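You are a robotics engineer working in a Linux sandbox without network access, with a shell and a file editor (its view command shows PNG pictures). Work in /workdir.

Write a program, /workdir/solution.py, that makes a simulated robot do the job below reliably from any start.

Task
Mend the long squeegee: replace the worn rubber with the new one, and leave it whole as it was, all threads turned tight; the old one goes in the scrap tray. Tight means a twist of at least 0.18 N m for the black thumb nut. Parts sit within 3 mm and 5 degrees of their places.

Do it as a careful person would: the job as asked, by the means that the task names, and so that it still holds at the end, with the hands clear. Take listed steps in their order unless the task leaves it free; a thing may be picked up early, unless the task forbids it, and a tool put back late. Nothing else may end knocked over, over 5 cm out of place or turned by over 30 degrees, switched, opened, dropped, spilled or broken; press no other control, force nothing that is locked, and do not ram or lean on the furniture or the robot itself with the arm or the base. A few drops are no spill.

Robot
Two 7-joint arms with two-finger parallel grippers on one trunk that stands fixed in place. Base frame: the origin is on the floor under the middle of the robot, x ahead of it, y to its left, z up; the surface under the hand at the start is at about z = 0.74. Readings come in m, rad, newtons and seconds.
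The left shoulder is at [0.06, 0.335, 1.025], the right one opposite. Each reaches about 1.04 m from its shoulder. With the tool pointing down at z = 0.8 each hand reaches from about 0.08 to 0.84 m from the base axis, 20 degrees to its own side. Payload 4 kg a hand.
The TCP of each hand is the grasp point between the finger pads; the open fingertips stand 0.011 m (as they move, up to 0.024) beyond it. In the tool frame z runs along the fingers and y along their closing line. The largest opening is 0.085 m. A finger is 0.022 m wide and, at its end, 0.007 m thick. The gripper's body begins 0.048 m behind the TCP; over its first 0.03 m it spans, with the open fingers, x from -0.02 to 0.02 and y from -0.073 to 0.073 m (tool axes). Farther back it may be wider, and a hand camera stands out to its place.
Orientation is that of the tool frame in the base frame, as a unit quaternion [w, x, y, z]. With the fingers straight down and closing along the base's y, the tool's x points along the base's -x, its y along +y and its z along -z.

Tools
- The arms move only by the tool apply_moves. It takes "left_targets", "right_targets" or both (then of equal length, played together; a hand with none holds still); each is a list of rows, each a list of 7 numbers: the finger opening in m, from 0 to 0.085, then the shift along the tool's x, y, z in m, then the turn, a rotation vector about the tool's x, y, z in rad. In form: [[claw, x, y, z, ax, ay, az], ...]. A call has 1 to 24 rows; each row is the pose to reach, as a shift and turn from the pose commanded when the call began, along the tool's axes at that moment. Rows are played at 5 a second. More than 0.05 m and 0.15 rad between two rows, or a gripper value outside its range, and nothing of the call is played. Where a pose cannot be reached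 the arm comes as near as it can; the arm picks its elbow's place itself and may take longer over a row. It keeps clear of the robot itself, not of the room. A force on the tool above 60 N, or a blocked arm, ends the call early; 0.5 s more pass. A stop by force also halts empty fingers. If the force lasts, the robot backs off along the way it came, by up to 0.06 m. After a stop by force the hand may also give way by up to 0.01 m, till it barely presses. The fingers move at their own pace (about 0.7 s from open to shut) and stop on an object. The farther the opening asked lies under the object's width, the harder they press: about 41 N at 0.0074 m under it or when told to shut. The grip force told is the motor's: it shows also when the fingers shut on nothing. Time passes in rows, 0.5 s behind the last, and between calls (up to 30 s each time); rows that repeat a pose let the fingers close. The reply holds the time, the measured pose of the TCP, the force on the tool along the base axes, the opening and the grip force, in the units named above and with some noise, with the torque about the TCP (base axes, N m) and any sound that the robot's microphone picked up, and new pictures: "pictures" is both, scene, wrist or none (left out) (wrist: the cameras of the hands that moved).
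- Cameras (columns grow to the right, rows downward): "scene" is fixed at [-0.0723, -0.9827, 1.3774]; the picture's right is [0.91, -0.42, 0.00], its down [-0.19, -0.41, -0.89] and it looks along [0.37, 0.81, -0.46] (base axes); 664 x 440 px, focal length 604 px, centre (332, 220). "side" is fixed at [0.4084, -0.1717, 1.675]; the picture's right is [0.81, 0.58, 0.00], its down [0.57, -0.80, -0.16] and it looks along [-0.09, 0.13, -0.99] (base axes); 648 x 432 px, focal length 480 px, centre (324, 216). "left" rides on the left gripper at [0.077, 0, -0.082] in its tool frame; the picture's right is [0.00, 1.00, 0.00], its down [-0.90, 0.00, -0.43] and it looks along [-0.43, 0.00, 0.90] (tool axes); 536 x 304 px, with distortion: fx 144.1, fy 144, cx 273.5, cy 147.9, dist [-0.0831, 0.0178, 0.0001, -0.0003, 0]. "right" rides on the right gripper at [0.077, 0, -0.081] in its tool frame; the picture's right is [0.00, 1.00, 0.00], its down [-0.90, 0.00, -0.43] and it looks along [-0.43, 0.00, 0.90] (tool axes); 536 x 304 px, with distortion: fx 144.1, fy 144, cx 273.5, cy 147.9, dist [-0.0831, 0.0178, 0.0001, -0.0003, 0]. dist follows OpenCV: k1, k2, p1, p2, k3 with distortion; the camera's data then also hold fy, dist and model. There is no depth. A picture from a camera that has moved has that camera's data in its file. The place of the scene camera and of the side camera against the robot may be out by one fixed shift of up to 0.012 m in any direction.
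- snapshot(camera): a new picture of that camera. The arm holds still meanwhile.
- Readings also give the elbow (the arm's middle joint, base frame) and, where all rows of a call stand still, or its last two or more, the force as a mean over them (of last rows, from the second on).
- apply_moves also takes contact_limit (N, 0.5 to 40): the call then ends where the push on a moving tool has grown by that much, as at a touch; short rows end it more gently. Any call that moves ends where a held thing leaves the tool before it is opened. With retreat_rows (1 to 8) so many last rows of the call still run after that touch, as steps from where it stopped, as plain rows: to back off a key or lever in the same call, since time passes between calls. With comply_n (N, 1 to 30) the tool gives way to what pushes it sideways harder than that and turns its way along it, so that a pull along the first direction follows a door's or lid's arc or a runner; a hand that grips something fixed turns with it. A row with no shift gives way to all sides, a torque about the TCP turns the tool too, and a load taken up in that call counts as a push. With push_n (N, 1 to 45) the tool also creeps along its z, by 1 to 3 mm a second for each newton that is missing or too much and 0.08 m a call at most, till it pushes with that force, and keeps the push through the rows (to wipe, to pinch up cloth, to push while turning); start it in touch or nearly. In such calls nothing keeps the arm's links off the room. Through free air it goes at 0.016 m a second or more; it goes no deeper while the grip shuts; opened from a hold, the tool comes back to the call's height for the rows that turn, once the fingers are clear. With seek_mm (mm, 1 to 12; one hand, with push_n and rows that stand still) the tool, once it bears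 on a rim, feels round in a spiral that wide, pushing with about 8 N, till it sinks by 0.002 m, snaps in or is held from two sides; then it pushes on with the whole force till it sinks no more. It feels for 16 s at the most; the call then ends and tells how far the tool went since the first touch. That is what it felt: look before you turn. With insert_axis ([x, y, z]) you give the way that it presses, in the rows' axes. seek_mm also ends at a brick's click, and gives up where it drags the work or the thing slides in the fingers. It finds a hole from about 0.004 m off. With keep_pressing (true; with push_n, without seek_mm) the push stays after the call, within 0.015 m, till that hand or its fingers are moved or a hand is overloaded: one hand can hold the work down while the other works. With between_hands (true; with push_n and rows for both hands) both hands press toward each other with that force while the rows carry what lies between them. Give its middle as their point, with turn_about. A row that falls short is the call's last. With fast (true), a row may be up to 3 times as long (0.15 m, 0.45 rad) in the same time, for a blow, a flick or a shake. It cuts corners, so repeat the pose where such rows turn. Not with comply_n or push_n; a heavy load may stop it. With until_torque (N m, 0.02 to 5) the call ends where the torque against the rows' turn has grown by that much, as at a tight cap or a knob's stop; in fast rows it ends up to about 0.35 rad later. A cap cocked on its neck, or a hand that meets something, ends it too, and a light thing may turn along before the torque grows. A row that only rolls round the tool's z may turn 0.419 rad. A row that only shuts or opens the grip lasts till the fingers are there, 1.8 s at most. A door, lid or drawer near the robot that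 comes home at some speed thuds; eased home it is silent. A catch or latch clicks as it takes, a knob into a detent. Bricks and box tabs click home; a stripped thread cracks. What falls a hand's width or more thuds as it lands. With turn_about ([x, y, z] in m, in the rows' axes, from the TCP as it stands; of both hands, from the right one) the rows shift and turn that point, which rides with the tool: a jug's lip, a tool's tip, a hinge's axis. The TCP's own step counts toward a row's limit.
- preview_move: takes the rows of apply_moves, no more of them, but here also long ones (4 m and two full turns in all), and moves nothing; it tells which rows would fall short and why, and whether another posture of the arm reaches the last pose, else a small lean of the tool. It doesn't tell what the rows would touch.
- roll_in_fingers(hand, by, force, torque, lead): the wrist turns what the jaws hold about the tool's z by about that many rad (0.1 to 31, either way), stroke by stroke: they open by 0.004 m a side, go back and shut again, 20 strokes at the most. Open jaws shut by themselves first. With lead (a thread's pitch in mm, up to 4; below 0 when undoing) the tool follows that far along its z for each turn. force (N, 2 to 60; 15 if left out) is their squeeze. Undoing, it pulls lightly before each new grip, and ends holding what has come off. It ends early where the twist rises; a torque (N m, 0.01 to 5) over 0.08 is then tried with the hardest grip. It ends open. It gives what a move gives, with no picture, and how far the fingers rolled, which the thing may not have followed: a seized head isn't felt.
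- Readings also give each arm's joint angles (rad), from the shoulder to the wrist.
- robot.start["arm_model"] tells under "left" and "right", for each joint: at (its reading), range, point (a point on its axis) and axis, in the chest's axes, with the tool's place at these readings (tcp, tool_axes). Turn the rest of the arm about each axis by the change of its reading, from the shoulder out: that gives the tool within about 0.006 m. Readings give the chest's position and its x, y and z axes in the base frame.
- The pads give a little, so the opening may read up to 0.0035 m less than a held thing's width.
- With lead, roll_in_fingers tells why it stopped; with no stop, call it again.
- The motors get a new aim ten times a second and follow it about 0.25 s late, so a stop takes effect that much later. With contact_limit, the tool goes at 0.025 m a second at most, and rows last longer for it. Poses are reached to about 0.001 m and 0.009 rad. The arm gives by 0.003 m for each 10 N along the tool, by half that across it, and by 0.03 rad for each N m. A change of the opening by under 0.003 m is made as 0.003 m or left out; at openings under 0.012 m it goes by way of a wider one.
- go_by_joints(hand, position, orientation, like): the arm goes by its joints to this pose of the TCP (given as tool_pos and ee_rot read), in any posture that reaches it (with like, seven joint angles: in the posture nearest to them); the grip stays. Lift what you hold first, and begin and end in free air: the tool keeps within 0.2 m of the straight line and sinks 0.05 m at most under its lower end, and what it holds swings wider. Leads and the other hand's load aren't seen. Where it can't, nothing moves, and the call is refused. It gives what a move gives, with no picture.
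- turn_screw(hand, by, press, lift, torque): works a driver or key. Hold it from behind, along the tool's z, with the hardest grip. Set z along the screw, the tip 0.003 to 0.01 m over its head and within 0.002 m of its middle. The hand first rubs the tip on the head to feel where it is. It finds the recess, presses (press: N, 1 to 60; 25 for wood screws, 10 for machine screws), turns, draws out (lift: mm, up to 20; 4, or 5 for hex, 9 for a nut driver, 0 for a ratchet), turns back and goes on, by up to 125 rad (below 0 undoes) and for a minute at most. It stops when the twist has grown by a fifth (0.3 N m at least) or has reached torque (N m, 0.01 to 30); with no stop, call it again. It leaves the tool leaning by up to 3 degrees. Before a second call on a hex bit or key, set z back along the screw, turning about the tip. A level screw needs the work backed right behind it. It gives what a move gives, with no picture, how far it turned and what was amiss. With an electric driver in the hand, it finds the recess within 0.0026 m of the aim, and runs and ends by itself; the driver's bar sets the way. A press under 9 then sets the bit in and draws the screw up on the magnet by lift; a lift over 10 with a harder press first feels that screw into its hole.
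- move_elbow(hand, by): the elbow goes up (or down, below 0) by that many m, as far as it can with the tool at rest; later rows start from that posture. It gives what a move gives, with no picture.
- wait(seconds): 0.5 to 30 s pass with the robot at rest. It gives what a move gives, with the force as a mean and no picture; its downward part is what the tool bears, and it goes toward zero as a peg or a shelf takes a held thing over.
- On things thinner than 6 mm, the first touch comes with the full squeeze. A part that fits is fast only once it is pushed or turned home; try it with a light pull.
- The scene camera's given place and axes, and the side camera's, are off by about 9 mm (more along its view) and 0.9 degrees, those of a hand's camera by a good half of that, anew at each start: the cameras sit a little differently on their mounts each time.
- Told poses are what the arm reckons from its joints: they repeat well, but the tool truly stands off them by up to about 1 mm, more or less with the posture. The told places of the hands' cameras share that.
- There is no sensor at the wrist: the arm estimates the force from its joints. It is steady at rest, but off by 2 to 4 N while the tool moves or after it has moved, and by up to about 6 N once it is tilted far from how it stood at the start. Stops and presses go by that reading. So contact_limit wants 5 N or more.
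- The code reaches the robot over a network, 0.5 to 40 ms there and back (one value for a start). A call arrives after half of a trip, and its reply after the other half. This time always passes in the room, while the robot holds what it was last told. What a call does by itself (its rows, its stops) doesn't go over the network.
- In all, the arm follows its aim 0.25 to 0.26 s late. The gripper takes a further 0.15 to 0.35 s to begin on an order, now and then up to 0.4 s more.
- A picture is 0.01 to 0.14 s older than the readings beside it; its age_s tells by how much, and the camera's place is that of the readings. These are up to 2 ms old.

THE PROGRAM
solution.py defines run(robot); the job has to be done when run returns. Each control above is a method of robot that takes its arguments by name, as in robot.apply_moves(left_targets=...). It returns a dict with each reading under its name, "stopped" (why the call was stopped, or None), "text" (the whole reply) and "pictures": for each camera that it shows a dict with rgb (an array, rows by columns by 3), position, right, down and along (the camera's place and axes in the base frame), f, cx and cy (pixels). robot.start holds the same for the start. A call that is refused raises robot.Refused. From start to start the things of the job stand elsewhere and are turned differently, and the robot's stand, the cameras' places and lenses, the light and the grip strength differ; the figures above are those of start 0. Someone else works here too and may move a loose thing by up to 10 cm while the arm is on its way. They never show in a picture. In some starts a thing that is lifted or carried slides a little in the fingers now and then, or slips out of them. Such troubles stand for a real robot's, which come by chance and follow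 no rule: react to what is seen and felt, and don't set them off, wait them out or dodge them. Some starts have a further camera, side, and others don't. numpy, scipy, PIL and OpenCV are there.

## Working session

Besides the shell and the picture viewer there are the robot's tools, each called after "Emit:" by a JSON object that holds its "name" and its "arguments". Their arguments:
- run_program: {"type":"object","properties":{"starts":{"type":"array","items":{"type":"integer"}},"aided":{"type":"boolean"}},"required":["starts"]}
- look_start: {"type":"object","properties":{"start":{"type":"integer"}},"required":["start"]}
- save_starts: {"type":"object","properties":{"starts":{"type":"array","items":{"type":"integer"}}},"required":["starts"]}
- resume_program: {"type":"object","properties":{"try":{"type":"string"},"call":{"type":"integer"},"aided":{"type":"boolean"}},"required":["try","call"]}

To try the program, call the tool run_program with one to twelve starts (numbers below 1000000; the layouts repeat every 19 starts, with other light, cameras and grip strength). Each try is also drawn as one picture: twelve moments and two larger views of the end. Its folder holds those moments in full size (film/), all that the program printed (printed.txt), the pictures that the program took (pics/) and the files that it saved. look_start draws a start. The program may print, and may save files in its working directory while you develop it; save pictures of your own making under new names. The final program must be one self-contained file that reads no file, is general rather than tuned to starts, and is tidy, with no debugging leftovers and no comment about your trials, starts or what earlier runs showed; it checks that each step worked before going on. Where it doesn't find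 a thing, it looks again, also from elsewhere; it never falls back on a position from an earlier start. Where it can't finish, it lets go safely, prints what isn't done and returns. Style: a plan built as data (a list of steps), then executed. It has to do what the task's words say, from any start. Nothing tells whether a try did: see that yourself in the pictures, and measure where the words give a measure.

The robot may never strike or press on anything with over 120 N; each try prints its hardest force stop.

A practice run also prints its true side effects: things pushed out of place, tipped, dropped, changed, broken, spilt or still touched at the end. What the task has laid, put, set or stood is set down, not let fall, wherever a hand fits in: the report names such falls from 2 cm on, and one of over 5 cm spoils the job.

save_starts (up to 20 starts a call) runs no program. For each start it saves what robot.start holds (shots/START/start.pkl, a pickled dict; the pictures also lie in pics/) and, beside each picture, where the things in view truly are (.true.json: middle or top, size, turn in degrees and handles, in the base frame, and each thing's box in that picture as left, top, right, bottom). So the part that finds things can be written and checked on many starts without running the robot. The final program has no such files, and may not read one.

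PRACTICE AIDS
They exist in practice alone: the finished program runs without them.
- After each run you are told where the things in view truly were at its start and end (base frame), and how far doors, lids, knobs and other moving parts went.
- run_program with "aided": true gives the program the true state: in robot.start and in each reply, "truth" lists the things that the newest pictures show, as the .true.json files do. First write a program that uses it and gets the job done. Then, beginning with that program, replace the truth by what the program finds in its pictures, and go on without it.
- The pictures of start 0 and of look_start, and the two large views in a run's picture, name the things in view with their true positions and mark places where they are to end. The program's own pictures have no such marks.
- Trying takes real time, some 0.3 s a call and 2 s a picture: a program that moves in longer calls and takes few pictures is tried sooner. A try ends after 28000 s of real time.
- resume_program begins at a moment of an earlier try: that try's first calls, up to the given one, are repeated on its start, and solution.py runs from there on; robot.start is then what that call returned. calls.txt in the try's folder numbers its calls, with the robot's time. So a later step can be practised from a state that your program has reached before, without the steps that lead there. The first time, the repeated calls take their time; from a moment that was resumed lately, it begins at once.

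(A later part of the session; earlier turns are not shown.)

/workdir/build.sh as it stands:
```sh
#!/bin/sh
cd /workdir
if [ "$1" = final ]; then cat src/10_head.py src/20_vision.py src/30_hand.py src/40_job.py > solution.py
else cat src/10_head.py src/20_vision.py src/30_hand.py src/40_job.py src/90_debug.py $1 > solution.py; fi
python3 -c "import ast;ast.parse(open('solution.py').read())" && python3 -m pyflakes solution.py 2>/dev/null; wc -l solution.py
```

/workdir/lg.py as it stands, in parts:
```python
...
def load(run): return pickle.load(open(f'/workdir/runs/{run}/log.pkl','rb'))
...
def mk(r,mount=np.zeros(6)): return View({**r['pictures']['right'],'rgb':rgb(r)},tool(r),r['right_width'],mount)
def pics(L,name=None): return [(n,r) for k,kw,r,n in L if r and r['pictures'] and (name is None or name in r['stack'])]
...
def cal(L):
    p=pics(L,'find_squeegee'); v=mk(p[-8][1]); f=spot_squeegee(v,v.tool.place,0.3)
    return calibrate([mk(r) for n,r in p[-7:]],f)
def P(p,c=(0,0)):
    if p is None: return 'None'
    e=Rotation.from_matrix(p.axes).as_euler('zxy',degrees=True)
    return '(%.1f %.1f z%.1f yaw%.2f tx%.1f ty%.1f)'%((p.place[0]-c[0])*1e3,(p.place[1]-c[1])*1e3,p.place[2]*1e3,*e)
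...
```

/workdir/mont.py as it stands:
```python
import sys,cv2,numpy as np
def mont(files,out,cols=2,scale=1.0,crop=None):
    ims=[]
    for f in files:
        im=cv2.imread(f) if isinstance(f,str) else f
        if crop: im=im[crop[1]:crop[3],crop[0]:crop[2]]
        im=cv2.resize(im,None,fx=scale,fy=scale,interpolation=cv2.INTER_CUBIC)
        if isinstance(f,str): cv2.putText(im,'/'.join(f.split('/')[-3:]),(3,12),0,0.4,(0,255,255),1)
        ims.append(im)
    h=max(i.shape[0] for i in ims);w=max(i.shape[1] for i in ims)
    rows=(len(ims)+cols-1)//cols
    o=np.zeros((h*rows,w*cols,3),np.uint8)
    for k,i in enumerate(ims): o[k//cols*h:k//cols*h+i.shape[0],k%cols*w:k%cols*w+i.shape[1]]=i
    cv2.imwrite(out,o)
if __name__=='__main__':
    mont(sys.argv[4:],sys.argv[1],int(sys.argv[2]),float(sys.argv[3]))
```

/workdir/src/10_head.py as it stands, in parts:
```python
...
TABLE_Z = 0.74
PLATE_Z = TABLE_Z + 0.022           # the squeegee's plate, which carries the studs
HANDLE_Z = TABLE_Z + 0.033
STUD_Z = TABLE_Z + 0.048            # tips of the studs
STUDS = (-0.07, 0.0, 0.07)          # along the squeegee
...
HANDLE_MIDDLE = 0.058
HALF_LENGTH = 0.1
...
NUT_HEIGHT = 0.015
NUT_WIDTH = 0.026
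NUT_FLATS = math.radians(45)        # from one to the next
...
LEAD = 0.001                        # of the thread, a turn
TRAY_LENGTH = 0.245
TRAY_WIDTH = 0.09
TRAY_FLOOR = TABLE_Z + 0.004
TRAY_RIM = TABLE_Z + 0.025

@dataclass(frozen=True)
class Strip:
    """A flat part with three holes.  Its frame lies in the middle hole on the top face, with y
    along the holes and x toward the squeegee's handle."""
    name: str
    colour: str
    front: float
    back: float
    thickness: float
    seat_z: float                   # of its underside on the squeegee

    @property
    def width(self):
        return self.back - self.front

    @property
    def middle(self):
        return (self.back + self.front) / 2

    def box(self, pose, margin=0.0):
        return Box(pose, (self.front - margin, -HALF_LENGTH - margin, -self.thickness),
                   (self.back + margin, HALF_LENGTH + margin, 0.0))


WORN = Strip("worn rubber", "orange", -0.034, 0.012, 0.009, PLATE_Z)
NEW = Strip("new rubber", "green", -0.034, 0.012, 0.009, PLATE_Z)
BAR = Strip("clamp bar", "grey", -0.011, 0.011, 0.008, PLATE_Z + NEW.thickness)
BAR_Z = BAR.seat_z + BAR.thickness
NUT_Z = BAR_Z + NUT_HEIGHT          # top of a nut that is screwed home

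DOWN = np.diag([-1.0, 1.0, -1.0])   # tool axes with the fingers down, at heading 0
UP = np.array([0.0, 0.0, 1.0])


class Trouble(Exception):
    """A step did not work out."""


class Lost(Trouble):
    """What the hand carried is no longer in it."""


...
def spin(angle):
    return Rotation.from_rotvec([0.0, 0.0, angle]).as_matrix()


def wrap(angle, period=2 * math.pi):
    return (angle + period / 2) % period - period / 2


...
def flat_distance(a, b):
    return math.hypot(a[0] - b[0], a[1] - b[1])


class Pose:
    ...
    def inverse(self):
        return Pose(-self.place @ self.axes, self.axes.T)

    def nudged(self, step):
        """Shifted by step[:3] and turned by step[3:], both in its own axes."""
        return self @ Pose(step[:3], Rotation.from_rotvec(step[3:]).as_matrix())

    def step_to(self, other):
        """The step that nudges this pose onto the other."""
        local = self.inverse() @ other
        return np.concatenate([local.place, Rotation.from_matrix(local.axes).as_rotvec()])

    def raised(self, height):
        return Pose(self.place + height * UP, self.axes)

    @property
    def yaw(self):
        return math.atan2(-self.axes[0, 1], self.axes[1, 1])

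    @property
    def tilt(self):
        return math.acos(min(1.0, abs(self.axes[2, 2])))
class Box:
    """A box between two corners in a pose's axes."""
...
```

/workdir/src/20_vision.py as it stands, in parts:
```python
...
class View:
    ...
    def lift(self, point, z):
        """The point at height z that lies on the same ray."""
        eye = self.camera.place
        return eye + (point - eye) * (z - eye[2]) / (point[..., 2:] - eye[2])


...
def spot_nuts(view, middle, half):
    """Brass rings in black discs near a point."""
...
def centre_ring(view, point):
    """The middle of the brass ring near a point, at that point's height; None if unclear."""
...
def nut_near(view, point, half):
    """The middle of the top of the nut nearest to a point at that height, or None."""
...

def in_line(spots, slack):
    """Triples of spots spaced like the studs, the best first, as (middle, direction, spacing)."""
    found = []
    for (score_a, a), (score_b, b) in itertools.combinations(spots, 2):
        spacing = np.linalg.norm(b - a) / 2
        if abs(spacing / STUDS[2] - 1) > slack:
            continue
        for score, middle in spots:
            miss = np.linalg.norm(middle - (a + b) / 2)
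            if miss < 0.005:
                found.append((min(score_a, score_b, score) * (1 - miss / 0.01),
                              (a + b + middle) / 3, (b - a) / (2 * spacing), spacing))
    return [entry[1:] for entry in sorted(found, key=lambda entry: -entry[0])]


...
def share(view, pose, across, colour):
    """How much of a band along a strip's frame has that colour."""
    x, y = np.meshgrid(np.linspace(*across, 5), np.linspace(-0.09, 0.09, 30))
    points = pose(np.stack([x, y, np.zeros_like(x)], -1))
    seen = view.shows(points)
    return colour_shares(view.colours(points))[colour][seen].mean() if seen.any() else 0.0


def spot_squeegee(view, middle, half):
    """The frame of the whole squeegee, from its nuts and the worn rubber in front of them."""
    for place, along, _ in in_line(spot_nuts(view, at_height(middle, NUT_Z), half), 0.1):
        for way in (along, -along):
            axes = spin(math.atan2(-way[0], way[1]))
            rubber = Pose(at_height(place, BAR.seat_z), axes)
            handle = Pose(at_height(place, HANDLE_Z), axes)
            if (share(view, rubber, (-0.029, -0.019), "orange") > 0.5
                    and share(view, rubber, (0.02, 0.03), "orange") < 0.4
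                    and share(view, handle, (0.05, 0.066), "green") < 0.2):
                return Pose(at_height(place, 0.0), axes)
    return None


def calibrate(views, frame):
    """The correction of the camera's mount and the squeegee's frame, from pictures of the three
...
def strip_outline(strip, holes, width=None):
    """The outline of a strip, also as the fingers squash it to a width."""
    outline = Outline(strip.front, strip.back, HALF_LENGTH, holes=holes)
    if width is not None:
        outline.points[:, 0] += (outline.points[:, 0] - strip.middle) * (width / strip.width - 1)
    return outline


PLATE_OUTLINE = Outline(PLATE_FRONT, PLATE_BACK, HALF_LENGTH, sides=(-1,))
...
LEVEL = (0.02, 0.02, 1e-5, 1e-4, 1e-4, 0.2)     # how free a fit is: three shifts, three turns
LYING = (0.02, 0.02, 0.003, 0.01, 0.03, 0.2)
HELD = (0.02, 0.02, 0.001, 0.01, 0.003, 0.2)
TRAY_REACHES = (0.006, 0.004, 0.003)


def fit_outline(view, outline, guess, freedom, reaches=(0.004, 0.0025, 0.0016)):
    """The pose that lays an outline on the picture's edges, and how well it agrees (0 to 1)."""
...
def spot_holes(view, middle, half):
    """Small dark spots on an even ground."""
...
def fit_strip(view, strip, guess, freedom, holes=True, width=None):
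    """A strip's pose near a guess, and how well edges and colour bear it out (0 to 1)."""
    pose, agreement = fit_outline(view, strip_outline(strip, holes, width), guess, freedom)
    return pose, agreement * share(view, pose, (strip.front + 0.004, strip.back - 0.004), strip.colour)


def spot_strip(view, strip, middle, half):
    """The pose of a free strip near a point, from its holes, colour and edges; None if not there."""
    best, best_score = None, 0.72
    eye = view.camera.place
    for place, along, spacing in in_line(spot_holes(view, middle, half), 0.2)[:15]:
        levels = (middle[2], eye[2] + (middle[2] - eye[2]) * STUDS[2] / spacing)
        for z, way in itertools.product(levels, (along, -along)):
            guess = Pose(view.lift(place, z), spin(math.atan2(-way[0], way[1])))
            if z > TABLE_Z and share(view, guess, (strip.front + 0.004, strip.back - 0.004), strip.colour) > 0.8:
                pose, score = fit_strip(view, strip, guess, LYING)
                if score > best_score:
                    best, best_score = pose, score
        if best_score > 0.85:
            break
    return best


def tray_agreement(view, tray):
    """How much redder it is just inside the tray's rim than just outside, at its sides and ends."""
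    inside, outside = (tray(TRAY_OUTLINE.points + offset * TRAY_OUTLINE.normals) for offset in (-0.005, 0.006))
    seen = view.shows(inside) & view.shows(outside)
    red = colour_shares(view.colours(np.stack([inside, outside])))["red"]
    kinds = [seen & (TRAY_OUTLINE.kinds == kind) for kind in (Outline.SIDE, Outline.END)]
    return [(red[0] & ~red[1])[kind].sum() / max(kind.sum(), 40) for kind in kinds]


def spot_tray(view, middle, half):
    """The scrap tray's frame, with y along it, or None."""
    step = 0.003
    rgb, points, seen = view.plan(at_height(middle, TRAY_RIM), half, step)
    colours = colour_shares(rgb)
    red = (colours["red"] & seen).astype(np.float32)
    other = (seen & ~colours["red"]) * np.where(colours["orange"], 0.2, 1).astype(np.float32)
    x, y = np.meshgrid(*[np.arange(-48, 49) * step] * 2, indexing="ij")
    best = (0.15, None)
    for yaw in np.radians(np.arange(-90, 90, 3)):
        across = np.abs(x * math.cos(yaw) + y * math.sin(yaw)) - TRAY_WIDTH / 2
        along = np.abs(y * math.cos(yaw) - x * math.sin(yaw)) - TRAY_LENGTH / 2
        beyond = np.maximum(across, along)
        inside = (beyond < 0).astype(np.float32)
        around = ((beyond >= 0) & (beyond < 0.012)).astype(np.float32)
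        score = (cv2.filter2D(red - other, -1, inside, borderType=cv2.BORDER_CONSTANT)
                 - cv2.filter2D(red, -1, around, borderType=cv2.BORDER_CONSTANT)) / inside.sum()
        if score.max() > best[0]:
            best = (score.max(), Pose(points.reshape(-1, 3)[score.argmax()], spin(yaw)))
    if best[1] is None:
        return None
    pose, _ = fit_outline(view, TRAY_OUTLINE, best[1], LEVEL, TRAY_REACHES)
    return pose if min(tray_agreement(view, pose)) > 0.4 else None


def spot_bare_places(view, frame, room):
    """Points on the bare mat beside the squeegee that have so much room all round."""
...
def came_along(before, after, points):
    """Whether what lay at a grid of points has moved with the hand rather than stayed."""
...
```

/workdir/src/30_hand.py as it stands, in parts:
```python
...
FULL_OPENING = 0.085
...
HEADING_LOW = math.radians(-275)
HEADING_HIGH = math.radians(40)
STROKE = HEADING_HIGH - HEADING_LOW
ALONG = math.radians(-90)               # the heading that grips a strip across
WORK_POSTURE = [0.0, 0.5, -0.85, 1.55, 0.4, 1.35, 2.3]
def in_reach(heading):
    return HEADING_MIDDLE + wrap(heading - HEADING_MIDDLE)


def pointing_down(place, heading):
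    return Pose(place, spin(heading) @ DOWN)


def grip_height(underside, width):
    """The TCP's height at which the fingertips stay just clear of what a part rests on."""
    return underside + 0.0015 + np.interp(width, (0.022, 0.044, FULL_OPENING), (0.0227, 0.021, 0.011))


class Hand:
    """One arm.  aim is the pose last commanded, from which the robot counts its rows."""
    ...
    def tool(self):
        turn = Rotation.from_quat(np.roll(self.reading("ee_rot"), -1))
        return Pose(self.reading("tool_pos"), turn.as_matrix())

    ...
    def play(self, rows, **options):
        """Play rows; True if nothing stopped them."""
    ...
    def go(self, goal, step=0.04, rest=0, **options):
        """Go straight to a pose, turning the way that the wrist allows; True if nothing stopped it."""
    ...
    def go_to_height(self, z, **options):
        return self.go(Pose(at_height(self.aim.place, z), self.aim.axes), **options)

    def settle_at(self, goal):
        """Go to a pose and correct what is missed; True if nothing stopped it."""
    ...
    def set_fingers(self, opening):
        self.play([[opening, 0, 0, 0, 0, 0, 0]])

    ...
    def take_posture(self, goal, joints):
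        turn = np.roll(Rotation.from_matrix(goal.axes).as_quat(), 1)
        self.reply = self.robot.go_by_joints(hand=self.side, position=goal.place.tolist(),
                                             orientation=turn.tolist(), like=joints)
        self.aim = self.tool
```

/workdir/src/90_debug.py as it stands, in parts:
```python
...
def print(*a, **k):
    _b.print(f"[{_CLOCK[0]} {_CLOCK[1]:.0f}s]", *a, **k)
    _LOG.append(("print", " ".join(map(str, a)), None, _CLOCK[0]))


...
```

```bash
cd /workdir && cp -r src src_014 && python3 - <<'EOF'
import re
p='src/10_head.py'; s=open(p).read()
old=s[s.index('@dataclass(frozen=True)'):s.index('DOWN = np.diag')]
new='''@dataclass(frozen=True)
class Part:
    """A flat part that goes over the studs.  Its frame lies in its middle hole on the top face,
    with y along the squeegee and x toward the handle."""
    name: str
    colour: str
    front: float
    back: float
    thickness: float
    seat_z: float                   # of its underside on the squeegee
    half_length: float = HALF_LENGTH

    @property
    def width(self):
        return self.back - self.front

    @property
    def middle(self):
        return (self.back + self.front) / 2

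    @property
    def underside(self):
        return [[x, way * self.half_length, -self.thickness] for x in (self.front, self.back) for way in (-1, 1)]

    def box(self, pose, margin):
        return Box(pose, (self.front - margin, -self.half_length - margin, -self.thickness),
                   (self.back + margin, self.half_length + margin, 0.0))


WORN = Part("worn rubber", "orange", -0.034, 0.012, 0.009, PLATE_Z)
NEW = Part("new rubber", "green", -0.034, 0.012, 0.009, PLATE_Z)
BAR = Part("clamp bar", "grey", -0.011, 0.011, 0.008, PLATE_Z + NEW.thickness)
BAR_Z = BAR.seat_z + BAR.thickness
NUT = Part("nut", "black", -NUT_WIDTH / 2, NUT_WIDTH / 2, NUT_HEIGHT, BAR_Z, NUT_WIDTH / 2)
NUT_Z = BAR_Z + NUT_HEIGHT          # top of a nut that is screwed home

'''
s=s.replace(old,new)
s=s.replace('''    def raised(self, height):
        return Pose(self.place + height * UP, self.axes)
''','''    def raised(self, height):
        return Pose(self.place + height * UP, self.axes)

    def at_height(self, z):
        return Pose(at_height(self.place, z), self.axes)

    def turned(self, angle):
        return Pose(self.place, self.axes @ spin(angle))
''')
s=s.replace('"""What the hand carried is no longer in it."""','"""A part is no longer in the hand, or where it was laid."""')
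open(p,'w').write(s)

p='src/20_vision.py'; s=open(p).read()
old=s[s.index('def spot_strip('):s.index('def tray_agreement')]
new='''def poses_through_holes(view, middle, half):
    """Poses that would put a strip's holes on a row of dark spots: level ones, then ever more aslant."""
    eye = view.camera.place
    rows = in_line(spot_holes(view, middle, half), 0.25)[:15]
    for (pitch, roll), (place, along, spacing), way in itertools.product(SLANTS, rows, (1, -1)):
        near, far = ((place + end * way * spacing * along - eye) / (eye[2] - place[2]) for end in (-1, 1))
        length, climb = 2 * STUDS[2] * math.cos(pitch), 2 * STUDS[2] * math.sin(pitch)
        depth = (length + climb * way * far @ along) / np.linalg.norm(far - near)
        first, last = eye + depth * near, eye + (depth - climb) * far
        axes = spin(math.atan2(first[0] - last[0], last[1] - first[1]))
        if not pitch and not roll:
            yield Pose(place, axes)
        yield Pose((first + last) / 2, axes @ Rotation.from_euler("XY", [pitch, roll]).as_matrix())


def poses_on_studs(seat):
    """Poses of a strip in its seat, or caught part way down the studs."""
    for height, pitch in itertools.product(np.arange(0, 0.027, 0.0045), PITCHES):
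        if abs(pitch) * HALF_LENGTH < height + 0.002:
            yield seat.nudged([0, 0, height, pitch, 0, 0])


def spot_strip(view, strip, middle, half, seat):
    """The pose of a strip near a point or on the studs, by holes, colour and edges; None if not there."""
    for guesses, holes in ((poses_through_holes(view, middle, half), True), (poses_on_studs(seat), False)):
        best, best_score = None, 0.72
        for guess in guesses:
            if TABLE_Z < guess.place[2] < STUD_Z + 0.03 and face_share(view, strip, guess) > 0.8:
                pose, score = fit_strip(view, strip, guess, LYING, holes)
                if score > best_score:
                    best, best_score = pose, score
                if best_score > 0.88:
                    break
        if best is not None:
            return best
    return None


'''
s=s.replace(old,new)
s=s.replace('''def spot_squeegee(''','''def face_share(view, strip, pose):
    return share(view, pose, (strip.front + 0.004, strip.back - 0.004), strip.colour)


def spot_squeegee(''')
s=s.replace("return pose, agreement * share(view, pose, (strip.front + 0.004, strip.back - 0.004), strip.colour)","return pose, agreement * face_share(view, strip, pose)")
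s=s.replace('''TRAY_REACHES = (0.006, 0.004, 0.003)
''','''PITCHES = (0, 0.07, -0.07, 0.15, -0.15)         # of a strip, end against end
SLANTS = sorted(itertools.product(PITCHES, (0, 0.25, -0.25, 0.5, -0.5)), key=lambda slant: math.hypot(3 * slant[0], slant[1]))
''')
s=s.replace("LEVEL, TRAY_REACHES)","LEVEL, (0.006, 0.004, 0.003))")
s=s.replace('''def in_line(''','''def crossing(views, spots):
    """Where the rays of two views through two spots come nearest, and by how much they miss."""
    eyes = np.array([view.camera.place for view in views])
    rays = np.array(spots) - eyes
    lengths = np.linalg.lstsq(rays.T * [1, -1], eyes[1] - eyes[0], rcond=None)[0]
    ends = eyes + lengths[:, None] * rays
    return ends.mean(0), np.linalg.norm(ends[1] - ends[0])


def in_line(''')
open(p,'w').write(s)

p='src/30_hand.py'; s=open(p).read()
s=s.replace("return self.go(Pose(at_height(self.aim.place, z), self.aim.axes), **options)","return self.go(self.aim.at_height(z), **options)")
open(p,'w').write(s)
EOF
cat > src/40_job.py <<'EOF'


# ---------------------------------------------------------------- the job
LEFT_REST = (0.36, 0.52, 1.0)
RIGHT_REST = (0.38, -0.2, 1.1)
FIRST_LOOKOUTS = ((0.45, 0.0, 1.03), (0.42, -0.15, 1.05), (0.42, 0.15, 1.05), (0.32, 0.0, 1.08))
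# Lookouts in the squeegee's frame: x, y, z and heading in degrees.
LOOKOUTS = ((-0.06, 0.0, 0.97, 0), (-0.03, 0.13, 0.91, 0), (-0.03, -0.13, 0.91, 0), (0.04, 0.0, 0.88, 0),
            (-0.13, 0.08, 0.92, -90), (-0.13, -0.08, 0.92, -270), (-0.1, 0.0, 0.92, -180))
CALIBRATION_LOOKOUTS = ((0.02, -0.08, 0.85, 0), (0.02, 0.08, 0.85, 0), (0.03, 0.0, 0.83, 0),
                        (0.0, -0.03, 0.825, -90), (-0.03, 0.0, 0.83, -180), (0.0, 0.03, 0.825, -270),
                        (0.0, 0.0, 0.9, -270))
TRAVEL_Z = 0.83                     # of the empty hand
NUT_OPENING = 0.037
NUT_GRIP_Z = grip_height(BAR_Z, NUT_WIDTH) + 0.0005
THREAD_START_Z = STUD_Z - 0.003     # where a nut's underside rests before it is turned
TIGHT = 0.3                         # N m, with room above the 0.18 asked
TIGHTENING_STEP = math.radians(7)
TRIES = 5
# Where to try next when a hole misses its stud: x and y in mm, turn in degrees.
STRIP_SEARCH = ((0, 0, 0), (0, 0, 0), (1.3, 0, 0), (-1.3, 0, 0), (0, 1.3, 0), (0, -1.3, 0), (0, 0, 0.7),
                (0, 0, -0.7), (1.3, 1.3, 0), (-1.3, 1.3, 0), (-1.3, -1.3, 0), (1.3, -1.3, 0))
# Where to try next when something is in the fingers' way: along a strip, and round a nut in degrees.
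GRIP_PLACES = (0.0, 0.035, -0.035, 0.018, -0.018)
GRIP_TURNS = (0, -90, -45, -135)


class Job:
    def __init__(self, robot):
        self.left, self.hand = Hand(robot, "left"), Hand(robot, "right")
        self.frame = None           # the squeegee's, on the floor under its middle stud
        self.tray = None
        self.strips = {}            # where each free strip was last seen
        self.loose_nuts = []        # the same for the tops of the nuts laid aside
        self.screwed_on = {0, 1, 2}
        self.part = None            # what the hand holds,
        self.held = None            # the pose of its top in the tool
        self.held_width = None
        self.way_back = None        # and the tool's pose at which it could be set down

    # ------------------------------------------------------------ the hand, empty or not
    def check_grip(self):
        if self.held is not None and abs(self.hand.width - self.held_width) > 0.004:
            self.held = None
            raise Lost(f"the {self.part.name} slipped out of the fingers")

    def check_stop(self, free):
        """After a move that should have met nothing."""
        if not free:
            reason = self.hand.reply["stopped"]
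            self.hand.set_fingers(self.hand.opening)
            self.check_grip()
            raise Trouble(f"the arm was stopped: {reason}")
        self.check_grip()

    def move(self, goal, **options):
        self.check_stop(self.hand.go(goal, **options))

    def rise(self, z, **options):
        if self.hand.z < z - 0.001:
            self.check_stop(self.hand.go_to_height(z, **options))

    def clear_height(self):
        """The TCP's height at which the hand, and what it holds, passes over the squeegee."""
        if self.held is None:
            return TRAVEL_Z
        aim = self.hand.aim
        hang = aim.place[2] - (aim @ self.held)(self.part.underside)[:, 2].min()
        return (NUT_Z if self.screwed_on or self.part is NUT else STUD_Z) + 0.004 + hang

    def travel(self, goal):
        """Up, across and down."""
        level = self.clear_height()
        self.rise(level)
        self.move(goal.at_height(max(level, goal.place[2])))
        if goal.place[2] < level:
            self.move(goal)

    def open_up(self, opening):
        """Bring the empty hand up, and open it."""
        if self.hand.opening == 0:
            self.hand.set_fingers(min(self.hand.width + 0.011, FULL_OPENING))
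        self.rise(TRAVEL_Z)
        self.hand.set_fingers(opening)

    def look(self):
        view = self.hand.look()
        self.check_grip()
        return view

    def past_load(self, view):
        """The view, told what the held part hides."""
        if self.held is not None:
            view.blocks.append(self.part.box(view.tool @ self.held, 0.002))
        return view

    def look_from(self, x, y, z, heading):
        self.travel(pointing_down(self.frame([x, y, z]), self.frame.yaw + math.radians(heading)))
        return self.past_load(self.look())

    def search(self, name, spot):
        """Look for a thing from one lookout after another."""
        if self.held is None:
            self.open_up(FULL_OPENING)
        for lookout in LOOKOUTS:
            found = spot(self.look_from(*lookout))
            if found is not None:
                return found
        raise Trouble(f"the {name} is nowhere to be seen")

    def grasp(self, goal, part, shallow=0.003):
        """Go down round a part and shut; True if something of its width is in the fingers.
        If they meet something they may stay so much more shallow."""
        hand, opening = self.hand, self.hand.opening

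        def short_by(distance):
            return goal.nudged([0, 0, -distance, 0, 0, 0])

        self.check_stop(hand.settle_at(short_by(min(hand.z - goal.place[2], 0.02))))
        for _ in range(2):
            if not hand.feel_down(goal, step=0.004, limit=9):
                break
        left = hand.tool.step_to(goal)[2]
        if left < shallow:
            hand.settle_at(short_by(max(0.0, left - 0.001)))
            hand.set_fingers(0.0)
            if abs(hand.width - part.width + 0.001) < 0.0035:
                return True
            hand.set_fingers(opening)
        self.move(short_by(0.03))
        return False

    def hold(self, part, top, width, way_back=None):
        self.part, self.held = part, self.hand.tool.inverse() @ top
        self.held_width, self.way_back = width, way_back

    def release(self):
        self.held = None
        self.hand.set_fingers(self.held_width + 0.011)
        self.hand.go_to_height(self.hand.z + 0.02, step=0.01)

    def feel_down(self, goal, **options):
        touched = self.hand.feel_down(goal, **options)
        if touched:
            self.hand.set_fingers(self.hand.opening)
        self.check_grip()
        return touched

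    def set_down(self, goal):
        """Lower the held part till it bears, which should be at goal; True if so, and it is let go."""
        self.feel_down(goal.raised(0.008), step=0.004, limit=8)
        for slack in (0.004, 0.004, 0.011):
            self.feel_down(goal.raised(-0.004))
            if self.hand.z < goal.place[2] + slack:
                self.release()
                return True
        self.rise(self.clear_height())
        return False

    def let_go(self):
        """Leave nothing in the hand, and the hand clear."""
        hand = self.hand
        try:
            if self.held is not None and self.way_back is not None:
                self.travel(self.way_back.raised(0.015))
            if self.held is not None:
                self.feel_down(hand.aim.at_height(grip_height(TABLE_Z, hand.width) - 0.003))
        except Trouble as trouble:
            print(f"While letting go: {trouble}.")
        self.held = None
        hand.set_fingers(min(max(hand.width + 0.011, hand.opening), FULL_OPENING))
        hand.go_to_height(max(hand.z, 0.95))

    # ------------------------------------------------------------ getting ready
    def ready_arms(self):
        for hand in (self.left, self.hand):
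            hand.go(pointing_down([0.38, hand.tool.place[1], 1.1], 0.0))
        self.left.go(pointing_down(LEFT_REST, 0.0))
        self.hand.take_posture(pointing_down(RIGHT_REST, 0.0), WORK_POSTURE)
        self.hand.set_fingers(FULL_OPENING)

    def find_squeegee(self):
        """Also finds how the hand's camera sits on its mount."""
        for lookout in FIRST_LOOKOUTS:
            self.move(pointing_down(lookout, 0.0))
            self.frame = spot_squeegee(self.look(), lookout, 0.3)
            if self.frame is None:
                continue
            views = [self.look_from(*lookout) for lookout in CALIBRATION_LOOKOUTS]
            fit = calibrate(views, self.frame)
            if fit is not None:
                self.hand.mount, self.frame = fit
                return
            self.rise(1.0)
        raise Trouble("the squeegee is nowhere to be seen")

    def find_tray(self):
        self.tray = self.search("scrap tray", lambda view: spot_tray(view, self.frame([-0.08, 0, 0]), 0.35))

    def find_strip(self, strip):
        middle = self.frame([-0.05, 0, TABLE_Z + strip.thickness])
        self.strips[strip] = self.search(
            strip.name, lambda view: spot_strip(view, strip, middle, 0.33, self.seat(strip)))

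    # ------------------------------------------------------------ the squeegee's place
    def seat(self, strip):
        return self.frame.raised(strip.seat_z + strip.thickness)

    def stud(self, k, z):
        return self.frame([0.0, STUDS[k], z])

    def lies_uppermost(self, strip):
        """Whether that strip (or, with None, the bare plate) is seen in its place; if so, the
        squeegee's frame is corrected by it."""
        across = -0.04 if strip is None else strip.middle
        for y, z, heading in ((0.0, 0.825, -90), (0.0, 0.825, -270), (0.02, 0.85, -90)):
            view = self.look_from(across, y, z, heading)
            if strip is None:
                pose, score = fit_outline(view, PLATE_OUTLINE, self.frame.raised(PLATE_Z), LEVEL)
            else:
                pose, score = fit_outline(view, strip_outline(strip, False), self.seat(strip), LEVEL)
            if score > 0.75 and (strip is None or face_share(view, strip, pose) > 0.35):
                self.frame = Pose(at_height(pose.place, 0.0), spin(pose.yaw))
                return True
        return False

    def measure_squeegee(self, strip):
        if not self.lies_uppermost(strip):
            raise Trouble(f"the {strip.name if strip else 'bare plate'} is not to be seen in its place")

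    # ------------------------------------------------------------ strips
    def grip_on(self, strip, pose, along=0.0):
        """The tool's pose for holding a strip across, so far along from its middle."""
        if pose.tilt < 0.05:
            pose = Pose(pose.place, spin(pose.yaw))
        heading = ALONG if HEADING_LOW <= in_reach(pose.yaw + ALONG) <= HEADING_HIGH else -ALONG
        return pose @ pointing_down([strip.middle, along, grip_height(-strip.thickness, strip.width)], heading)

    def lift_off(self, strip):
        """Take a strip off the studs."""
        for _ in range(TRIES):
            self.hand.set_fingers(strip.width + 0.013)
            self.measure_squeegee(strip)
            if self.grasp(self.grip_on(strip, self.seat(strip)), strip):
                self.hold(strip, self.seat(strip), self.hand.width)
                self.rise(self.clear_height(), step=0.003)
                return
        raise Trouble(f"the {strip.name} could not be gripped")

    def pick_up(self, strip):
        """Take a strip from wherever it lies by now."""
        failures = 0
        for _ in range(3 * TRIES):
            if strip not in self.strips:
                self.find_strip(strip)
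            known = self.strips.pop(strip)
            if strip is BAR and math.cos(known.yaw - self.frame.yaw) < 0:
                known = known.turned(math.pi)
            self.open_up(strip.width + 0.014)
            self.travel(self.grip_on(strip, known).nudged([0, 0, -0.04, 0, 0, 0]))
            view = self.look()
            pose, score = fit_strip(view, strip, known, LYING)
            if score < 0.7:
                pose = spot_strip(view, strip, known.place, 0.18, self.seat(strip))
                if pose is None:
                    continue
            self.strips[strip] = pose
            shift = known.step_to(pose)
            if np.linalg.norm(shift[:3]) > 0.008 or np.linalg.norm(shift[3:]) > 0.2:
                continue
            grip = self.grip_on(strip, pose, GRIP_PLACES[failures % len(GRIP_PLACES)])
            if self.grasp(grip, strip, 0.005):
                self.hold(strip, pose, self.hand.width, self.hand.aim)
                self.rise(self.clear_height(), step=0.005)
                return
            failures += 1
        raise Trouble(f"the {strip.name} could not be picked up")

    def measure_held(self, strip):
        """See how the strip lies in the fingers."""
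        view = self.look()
        best, best_score = None, 0.6
        for pitch, slide in itertools.product(PITCHES, (0, 6, -6, 12, -12, 18, -18, 24, -24)):
            guess = (view.tool @ self.held).nudged([0, slide / 1000, 0, pitch, 0, 0])
            pose, score = fit_strip(view, strip, guess, HELD, width=view.opening)
            if score > best_score:
                best, best_score = pose, score
            if best_score > 0.75:
                break
        if best is not None:
            self.held = view.tool.inverse() @ best
        return self.past_load(view)

    def bring_over(self, place):
        """Carry the held part to above the pose that it is to take; gives the tool's pose for that."""
        goal = place @ self.held.inverse()
        self.move(goal.at_height(self.clear_height()))
        return goal

    def carry_strip(self, strip, take, deliver):
        """Take a strip and deliver it, picking it up again wherever it is lost."""
        for _ in range(TRIES):
            try:
                take(strip)
                deliver(strip)
                return
            except Lost as lost:
                print(f"Trying again: {lost}.")
                self.strips.pop(strip, None)
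                take = self.pick_up
        raise Trouble(f"the {strip.name} was lost again and again")

    def lay_on_handle(self, strip):
        self.measure_held(strip)
        place = self.frame @ Pose([HANDLE_MIDDLE, 0, HANDLE_Z + strip.thickness], np.eye(3))
        if not self.set_down(self.bring_over(place)):
            raise Trouble("something lies on the handle")
        self.strips[strip] = place

    def lay_in_tray(self, strip):
        on_floor = Pose([-strip.middle, 0, TRAY_FLOOR + strip.thickness - TRAY_RIM], np.eye(3))
        for _ in range(TRIES):
            place = min((self.tray.turned(turn) @ on_floor for turn in (0, math.pi)),
                        key=lambda place: abs(wrap((place @ self.held.inverse()).yaw - ALONG)))
            self.bring_over(place)
            if tray_agreement(self.measure_held(strip), self.tray)[0] > 0.7 and self.set_down(self.bring_over(place)):
                self.strips[strip] = place
                return
            self.find_tray()
            self.travel(pointing_down(self.frame([-0.1, 0, self.clear_height()]), ALONG))
        raise Trouble("no way into the scrap tray was found")

    def lay_on_studs(self, strip):
        hand, seat = self.hand, self.seat(strip)
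        clear = STUD_Z + 0.003 - strip.seat_z
        self.bring_over(seat)
        for x, y, turn in STRIP_SEARCH:
            self.measure_held(strip)
            goal = seat.nudged([x / 1000, y / 1000, 0, 0, 0, math.radians(turn)]) @ self.held.inverse()
            self.check_stop(hand.settle_at(goal.raised(clear)))
            if not self.feel_down(goal.raised(clear - 0.01), step=0.001, limit=8):
                for limit in (8, 12, 16):
                    self.feel_down(goal.raised(-0.002), limit=limit)
                    if hand.z < goal.place[2] + 0.002:
                        self.release()
                        if not self.lies_uppermost(strip):
                            raise Lost(f"the {strip.name} is not in its seat")
                        return
            print(f"   the {strip.name} missed the studs at {hand.z - goal.place[2]:.4f}")  # DEBUG
            self.rise(goal.place[2] + clear + 0.001, step=0.003)
        raise Trouble(f"the {strip.name} would not go over the studs")

    def lies_in_tray(self, strip):
        self.find_tray()
        self.find_strip(strip)
        corners = self.tray.inverse()(self.strips[strip](strip.underside))
        return np.all(np.abs(corners[:, :2]) < [TRAY_WIDTH / 2, TRAY_LENGTH / 2]) and corners[:, 2].max() < -0.006

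    def take_off_bar(self):
        self.carry_strip(BAR, self.lift_off, self.lay_on_handle)

    def scrap_worn_rubber(self):
        try:
            self.carry_strip(WORN, self.lift_off, self.lay_in_tray)
        except Trouble:
            if self.held is not None or not self.lies_in_tray(WORN):
                raise

    def fit_new_rubber(self):
        self.measure_squeegee(None)
        self.carry_strip(NEW, self.pick_up, self.lay_on_studs)

    def put_back_bar(self):
        self.carry_strip(BAR, self.pick_up, self.lay_on_studs)

    # ------------------------------------------------------------ nuts off
    def grip_nut_on_stud(self, k, gap):
        """Shut on the nut that stands so far above the bar on stud k; gives the place of its top."""
        for heading in (HEADING_LOW, ALONG, 2 * ALONG) * 2:
            self.open_up(NUT_OPENING)
            self.travel(pointing_down(self.stud(k, 0.825 + gap), heading))
            top = nut_near(self.look(), self.stud(k, NUT_Z + gap), 0.008)
            if top is not None:
                self.move(pointing_down(at_height(top, 0.825 + gap), HEADING_LOW))
                if self.grasp(pointing_down(at_height(top, NUT_GRIP_Z + gap), HEADING_LOW), NUT):
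                    return top
        raise Trouble("no nut could be gripped on that stud")

    def regrip(self, place, heading):
        """Open, go back round the nut and shut on it again."""
        hand = self.hand
        if abs(heading - hand.heading) > 0.01:
            hand.set_fingers(NUT_OPENING)
            hand.roll(heading - hand.heading)
        self.check_stop(hand.go(pointing_down(place, heading), rest=1))
        hand.set_fingers(0.0)
        if abs(hand.width - NUT_WIDTH) > 0.004:
            raise Lost("the nut is not between the fingers")

    def unscrew(self, k, gap=0.0):
        top = self.grip_nut_on_stud(k, gap)
        rise = LEAD * STROKE / (2 * math.pi)
        needed = max(1, math.ceil((THREAD_START_Z - BAR_Z - gap + 0.0008) / rise))
        for stroke in range(needed + 2 * TRIES):
            if stroke:
                self.regrip(at_height(top, NUT_GRIP_Z + gap + min(stroke, needed - 1) * rise), HEADING_LOW)
            self.hand.roll(STROKE, rise)
            if stroke + 1 >= needed and self.nut_comes_off(k):
                self.screwed_on.discard(k)
                return
        raise Trouble("the nut does not come off")

    def nut_comes_off(self, k):
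        """Lift the nut a little and see whether the squeegee stays; if it does not, lower it again."""
        hand = self.hand
        before, low = hand.look(), hand.aim
        hand.go(low.raised(0.006), step=0.002)
        x, y = np.meshgrid(np.arange(-0.044, -0.02, 0.001), STUDS[k] + np.arange(-0.045, 0.045, 0.001))
        points = self.frame(np.stack([x, y, np.full_like(x, BAR.seat_z)], -1))
        if came_along(before, hand.look(), points):
            hand.go(low, step=0.002)
            return False
        top = at_height(hand.tool.place, hand.z - low.place[2] + THREAD_START_Z + NUT_HEIGHT)
        self.hold(NUT, Pose(top, np.eye(3)), before.opening)
        return True

    def park_nut(self):
        """Set the held nut down on the nearest bare place."""
        hand = self.hand
        start, shunned = hand.tool.place, list(self.loose_nuts)
        self.rise(self.clear_height())
        self.move(pointing_down(hand.aim.place, self.frame.yaw))
        for lookout in (None,) + LOOKOUTS:
            view = self.past_load(self.look()) if lookout is None else self.look_from(*lookout)
            places = [place for place in spot_bare_places(view, self.frame, 0.036)
                      if all(flat_distance(place, other) > 0.046 for other in shunned)]
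            if not places:
                continue
            top = at_height(min(places, key=lambda place: flat_distance(place, start)), TABLE_Z + NUT_HEIGHT)
            goal = pointing_down(top + self.held.place[2] * UP, self.frame.yaw)
            self.move(goal.at_height(self.clear_height()))
            if self.set_down(goal):
                self.loose_nuts.append(top)
                return
            shunned.append(top)
        raise Trouble("there is no room for the nut")

    def lay_nut_aside(self):
        """Park the nut that is in the hand or, if there is none, the one that has gone astray."""
        for _ in range(TRIES):
            try:
                if self.held is None:
                    self.take_stray_nut()
                self.park_nut()
                return
            except Lost as lost:
                print(f"Trying again: {lost}.")
        raise Trouble("the nut was lost again and again")

    def find_stray_nut(self, near):
        """The top of a nut other than those whose places are known, from two close pictures."""
        placed = self.loose_nuts + [self.stud(k, NUT_Z) for k in self.screwed_on]

        def strays(view, middle, half):
            spots = [spot for _, spot in spot_nuts(view, at_height(middle, HANDLE_Z), half)
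                     if all(flat_distance(view.lift(spot, nut[2]), nut) > 0.01 for nut in placed)]
            return sorted(spots, key=lambda spot: flat_distance(spot, middle))

        def spot(view):
            for rough in strays(view, near, 0.2)[:3]:
                x, y, _ = self.frame.inverse()(rough)
                views = [self.look_from(min(x, 0.09), y, 0.85, heading) for heading in (-90, -270)]
                for pair in itertools.product(*[strays(close, rough, 0.05) for close in views]):
                    top, miss = crossing(views, pair)
                    if miss < 0.003 and TABLE_Z + 0.01 < top[2] < STUD_Z + NUT_HEIGHT + 0.005:
                        rings = [centre_ring(close, top) for close in views]
                        print("   stray", np.round(top * 1e3, 1), miss, [ring is not None for ring in rings])  # DEBUG
                        return top if any(ring is None for ring in rings) else crossing(views, rings)[0]
            return None

        return self.search("nut", spot)

    def hover_over_nut(self, top, heading):
        """Gives the tool's pose for gripping it."""
        grip = pointing_down(at_height(top, grip_height(top[2] - NUT_HEIGHT, NUT_WIDTH)), heading)
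        self.open_up(NUT_OPENING + 0.003)
        self.travel(grip.raised(0.03))
        return grip

    def take_stray_nut(self):
        top = self.hand.tool.place
        for shallow, turn in itertools.product((0.003, 0.009), GRIP_TURNS):
            top = self.find_stray_nut(top)
            for k in range(3):
                if flat_distance(top, self.stud(k, 0)) < 0.003:
                    self.unscrew(k, max(0.0, top[2] - NUT_Z))
                    return
            if self.grasp(self.hover_over_nut(top, HEADING_HIGH + math.radians(turn)), NUT, shallow):
                self.hold(NUT, Pose(top, np.eye(3)), self.hand.width, self.hand.aim)
                return
        raise Trouble("the nut could not be picked up")

    # ------------------------------------------------------------ nuts on
    def take_parked_nut(self):
        hand, known = self.hand, self.loose_nuts.pop()
        grip = self.hover_over_nut(known, HEADING_HIGH)
        top = nut_near(self.look(), known, 0.02)
        if top is None or not self.grasp(Pose(at_height(top, grip.place[2]), grip.axes), NUT):
            raise Lost("the nut is not where it was laid")
        gripped = nut_near(hand.look(), at_height(hand.tool.place, top[2]), 0.005)
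        self.hold(NUT, Pose(top if gripped is None else gripped, np.eye(3)), hand.width, hand.aim)

    def check_nut_in_fingers(self):
        view = self.look()
        top = nut_near(view, view.tool(self.held.place), 0.004)
        if top is None or flat_distance(top, view.tool(self.held.place)) > 0.001:
            print("   nut in hand", None if top is None else np.round((view.tool.inverse()(top) - self.held.place) * 1e3, 1))  # DEBUG
            raise Trouble("the nut has slid in the fingers")

    def set_nut_on_stud(self, k):
        """Lower the held nut over the stud's tip, down to where the thread starts."""
        hand = self.hand
        seated = self.stud(k, THREAD_START_Z + NUT_HEIGHT)
        goal = pointing_down(seated - spin(HEADING_HIGH) @ DOWN @ self.held.place, HEADING_HIGH)
        self.rise(self.clear_height(), step=0.01)
        self.move(goal.at_height(self.clear_height()))
        for _ in range(3):
            self.check_nut_in_fingers()
            self.check_stop(hand.settle_at(goal.raised(0.006)))
            self.feel_down(goal.raised(-0.002), step=0.001, limit=6)
            if hand.z > goal.place[2] + 0.0016:
                hand.play([[0.0] * 7] * 2, push_n=8, seek_mm=4)
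                self.check_grip()
            if abs(hand.z - goal.place[2]) < 0.0016:
                self.check_nut_in_fingers()
                return
            print(f"   nut rests {hand.z - goal.place[2]:.4f}")  # DEBUG
            self.rise(goal.place[2] + 0.009, step=0.003)
        raise Trouble("the nut would not go over its stud")

    def screw_down(self, k):
        """Turn the nut that the hand has set on its stud down to the bar, and tight."""
        hand = self.hand
        axis, self.held = hand.tool(self.held.place), None
        sink = LEAD * STROKE / (2 * math.pi)
        for stroke in range(int((THREAD_START_Z - BAR_Z - 0.0005) / sink)):
            gap = THREAD_START_Z - BAR_Z - stroke * sink
            if stroke == 2:
                hand.set_fingers(NUT_OPENING)
                seen = nut_near(hand.look(), at_height(axis, NUT_Z + gap), 0.005)
                axis = axis if seen is None else seen
            if stroke:
                self.regrip(at_height(axis, NUT_GRIP_Z + gap), HEADING_HIGH)
            if stroke < 2:
                hand.roll(-STROKE, push_n=6)
            else:
                hand.roll(-STROKE, -sink)
        self.turn_tight(at_height(axis, NUT_GRIP_Z + 0.0005))
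        self.screwed_on.add(k)

    def turn_tight(self, place):
        """Turn a nut on till it has twice borne the twist.  The twist is the torque right after a
        short step less the torque with the fingers open."""
        hand = self.hand
        strokes, proofs, twist = 0, 0, 0.0
        while strokes < 8:
            heading = hand.heading
            if heading - 2 * TIGHTENING_STEP < HEADING_LOW:
                heading += (HEADING_HIGH + 0.05 - heading) // NUT_FLATS * NUT_FLATS
                strokes += 1
            self.regrip(place, heading)
            if twist < TIGHT / 3:
                hand.roll(HEADING_LOW + TIGHTENING_STEP - heading, rate=0.22, until_torque=0.25)
            hand.roll(-TIGHTENING_STEP)
            twist = hand.twist
            hand.set_fingers(NUT_OPENING)
            twist -= hand.twist
            proofs += twist >= TIGHT
            if proofs == 2:
                print(f"The nut is tight with {twist:.2f} N m.")
                self.rise(0.825, step=0.01)
                return
        raise Trouble("the nut does not get tight")

    def fasten(self, k):
        for _ in range(TRIES + 2):
            self.measure_squeegee(BAR)
            try:
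                self.take_parked_nut()
                self.set_nut_on_stud(k)
                self.screw_down(k)
                return
            except Trouble as trouble:
                print(f"Trying again: {trouble}.")
                self.lay_nut_aside()
        raise Trouble("it went wrong again and again")

    # ------------------------------------------------------------ the end
    def check_squeegee(self):
        self.open_up(FULL_OPENING)
        for heading in (0, -90, -270):
            view = self.look_from(0.0, 0.0, 0.86, heading)
            if (all(nut_near(view, self.stud(k, NUT_Z), 0.004) is not None for k in range(3))
                    and share(view, self.seat(NEW), (-0.03, -0.02), NEW.colour) > 0.6):
                return
        raise Trouble("its nuts and new rubber are not all to be seen in their places")

    def check_scrap(self):
        if not self.lies_in_tray(WORN):
            self.carry_strip(WORN, self.pick_up, self.lay_in_tray)

    def stand_clear(self):
        self.travel(pointing_down(RIGHT_REST, 0.0))


def make_plan():
    """The steps, as (what it does, method of Job, its arguments)."""
    plan = [("get the arms ready", Job.ready_arms, ()),
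            ("find the squeegee", Job.find_squeegee, ()),
            ("find the new rubber", Job.find_strip, (NEW,)),
            ("find the scrap tray", Job.find_tray, ())]
    for k in (0, 1, 2):
        plan += [(f"unscrew nut {k + 1}", Job.unscrew, (k,)),
                 (f"lay nut {k + 1} aside", Job.lay_nut_aside, ())]
    plan += [("take off the clamp bar", Job.take_off_bar, ()),
             ("put the worn rubber in the scrap tray", Job.scrap_worn_rubber, ()),
             ("fit the new rubber", Job.fit_new_rubber, ()),
             ("put back the clamp bar", Job.put_back_bar, ())]
    plan += [(f"screw nut {k + 1} on tight", Job.fasten, (k,)) for k in (2, 1, 0)]
    plan += [("look the squeegee over", Job.check_squeegee, ()),
             ("see that the worn rubber is in the scrap tray", Job.check_scrap, ()),
             ("take the hand clear", Job.stand_clear, ())]
    return plan


def run(robot):
    job, plan = Job(robot), make_plan()
    for index, (what, method, arguments) in enumerate(plan):
        try:
            method(job, *arguments)
        except (Trouble, robot.Refused) as trouble:
            print(f"Could not {what}: {trouble}.")
            print("Not done:", "; ".join(step[0] for step in plan[index:]))
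            job.let_go()
            return
        print("Done:", what)
EOF
./build.sh && cat > t16.py <<'EOF'
from lg import *
import sys
for run in sys.argv[1:]:
    L=load(run); mount,frame=cal(L); out=[]
    seat=lambda s: frame.raised(s.seat_z+s.thickness)
    for n,r in pics(L,'find_strip'):
        st=r['stack']; strip=WORN if 'check_work' in st else BAR if 'put_back_bar' in st else NEW
        t=time.time(); p=spot_strip(mk(r,mount),strip,frame([-0.05,0,TABLE_Z+strip.thickness]),0.33,seat(strip))
        out.append(f'{n} {strip.colour} {P(p)} {time.time()-t:.1f}s')
    sh=[]
    for n,r in pics(L,'measure_squeegee'):
        st=r['stack']; strip=BAR if ('take_off_bar' in st or 'start_nut' in st) else WORN if 'scrap_worn_rubber' in st else NEW if 'put_back_bar' in st else None
        if strip: sh.append('%.2f'%face_share(mk(r,mount),strip,seat(strip)))
    print(run,'|'.join(out),' '.join(sh))
EOF
python3 t16.py 014_start2{0..9} 014_start3{0,1}
```

```text
1408 solution.py
014_start20 29 green (341.0 138.2 z747.5 yaw-154.92 tx-0.2 ty0.3) 0.5s|565 orange None 0.7s|567 orange (347.7 -187.8 z752.0 yaw-9.99 tx-0.2 ty-0.3) 0.5s 1.00 0.96 0.95 1.00 0.96 0.89
014_start21 29 green (358.3 104.4 z750.8 yaw91.98 tx-0.1 ty-0.1) 0.5s|550 orange (278.9 -196.8 z750.8 yaw-3.51 tx-0.2 ty-0.7) 0.5s 1.00 0.97 0.96 1.00 0.95 0.89
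014_start22 29 green (385.5 49.4 z748.0 yaw-30.99 tx-0.0 ty-0.3) 0.5s|554 orange (367.2 -245.6 z751.9 yaw-2.98 tx-0.1 ty-0.3) 0.5s 1.00 0.97 0.95 1.00 0.95 0.88
014_start23 29 green (412.6 189.5 z747.3 yaw-74.10 tx-0.7 ty-0.3) 0.5s|573 orange (296.3 -109.9 z751.4 yaw2.81 tx-0.2 ty-0.4) 0.5s 1.00 0.95 0.91 1.00 0.95 0.90
014_start24 29 green (369.4 148.8 z748.6 yaw-173.73 tx-0.0 ty0.2) 0.5s|575 orange None 0.9s|577 orange (369.4 -159.8 z750.6 yaw5.73 tx-0.2 ty-0.4) 0.5s 1.00 0.96 0.95 1.00 0.95 0.87
014_start25 29 green (355.8 178.2 z748.5 yaw170.14 tx0.1 ty-0.0) 0.5s 1.00 0.97
014_start26 29 green (317.5 177.9 z748.3 yaw4.03 tx-0.1 ty0.1) 0.5s|570 orange (319.4 -150.7 z749.6 yaw0.20 tx-0.3 ty-0.2) 0.5s 1.00 0.97 0.89 1.00 0.95 0.86
014_start27 29 green (407.9 122.4 z748.2 yaw-140.98 tx-0.5 ty0.6) 0.5s|327 grey (588.2 -10.6 z780.5 yaw-178.84 tx-0.0 ty-1.4) 0.5s|595 orange (398.1 -135.3 z750.4 yaw-7.33 tx-0.1 ty0.1) 0.5s 1.00 0.96 0.95 0.99 0.96 0.85
014_start28 31 green (358.0 102.3 z748.1 yaw-173.00 tx0.2 ty-0.6) 0.5s 1.00 0.98
014_start29 29 green (307.0 149.4 z748.3 yaw169.03 tx-0.1 ty-0.7) 0.5s|291 green (295.9 224.7 z748.0 yaw168.97 tx-0.0 ty-0.5) 0.5s|562 orange None 2.4s|564 orange (308.9 -111.0 z751.5 yaw-10.80 tx-0.3 ty-0.4) 0.5s 1.00 0.97 0.95 1.00 0.97 0.87
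014_start30 29 green (406.5 124.2 z748.2 yaw-38.65 tx-0.5 ty-0.4) 0.5s|562 orange (394.9 -149.9 z752.1 yaw9.20 tx-0.3 ty-0.0) 0.5s 1.00 0.95 0.95 1.00 0.96 0.89
014_start31 29 green (409.7 201.6 z747.7 yaw136.99 tx-0.4 ty-0.5) 0.5s|552 orange (350.0 -130.3 z750.7 yaw14.09 tx-0.3 ty-0.2) 0.5s 1.00 0.97 0.95 1.00 0.97 0.90
```

```bash
cd /workdir && python3 - <<'EOF'
p='src/20_vision.py'; s=open(p).read()
s=s.replace('''    """The pose of a strip near a point or on the studs, by holes, colour and edges; None if not there."""
''','''    """The pose of a strip near a point or on the studs, by holes, colour and edges; None if not there.
    One that looks alike both ways round is taken to lie the way of its seat."""
''')
s=s.replace('''        for guess in guesses:
            if TABLE_Z''','''        for guess in guesses:
            if strip.middle == 0 and math.cos(guess.yaw - seat.yaw) < 0:
                continue
            if TABLE_Z''')
open(p,'w').write(s)
p='src/40_job.py'; s=open(p).read()
s=s.replace('''            if strip is BAR and math.cos(known.yaw - self.frame.yaw) < 0:
                known = known.turned(math.pi)
''','')
open(p,'w').write(s)
EOF
cat > src/93_drop.py <<'EOF'


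# ---- test harness: lets go of carried parts at random moments
import random as _random
_S = {"job": None, "left": None, "n": {}, "rng": None}
_P = {"nut": 0.5, "strip": 0.5}
_init, _hold, _play = Job.__init__, Job.hold, Hand.play


def _my_init(self, robot):
    _init(self, robot)
    _S["job"] = self
    _S["rng"] = _random.Random(int(abs(robot.start["right_tool_pos"][0] * 1e4) + abs(robot.start["left_tool_pos"][1] * 1e6)) + SALT)


def _my_hold(self, part, *a, **k):
    _hold(self, part, *a, **k)
    import sys
    f, names = sys._getframe(1), []
    while f:
        names.append(f.f_code.co_name); f = f.f_back
    again = _S.get("dropped")
    _S["dropped"] = False
    rng = _S["rng"]
    _S["left"] = rng.uniform(0.015, 0.14 if part is not BAR else 0.08) if not again and rng.random() < _P["nut" if part is NUT else "strip"] else None


def _my_play(self, rows, **options):
    job = _S["job"]
    if job and self is job.hand and job.held is not None and _S["left"] is not None and not options:
        last = np.zeros(3)
        for i, row in enumerate(rows):
            _S["left"] -= np.linalg.norm(np.array(row[1:4]) - last)
            last = np.array(row[1:4])
            if _S["left"] < 0:
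                _S["left"], _S["dropped"] = None, True
                j = max(0, i - 1)
                new = [list(r) for r in rows[:j]] + [[job.held_width + 0.006] + list(r[1:]) for r in rows[j:j + 2]]
                _play(self, new + [new[-1]] * 2)
                _play(self, [[0.0] * 7])
                self.reply["stopped"] = "the held thing left the tool"
                print("   DROP", job.part.name, np.round(job.frame.inverse()(self.tool.place) * 1e3), round(self.width, 4))
                return False
    return _play(self, rows, **options)


SALT = 1
Job.__init__, Job.hold, Hand.play = _my_init, _my_hold, _my_play
EOF
./build.sh src/93_drop.py
```

```text
1457 solution.py
```

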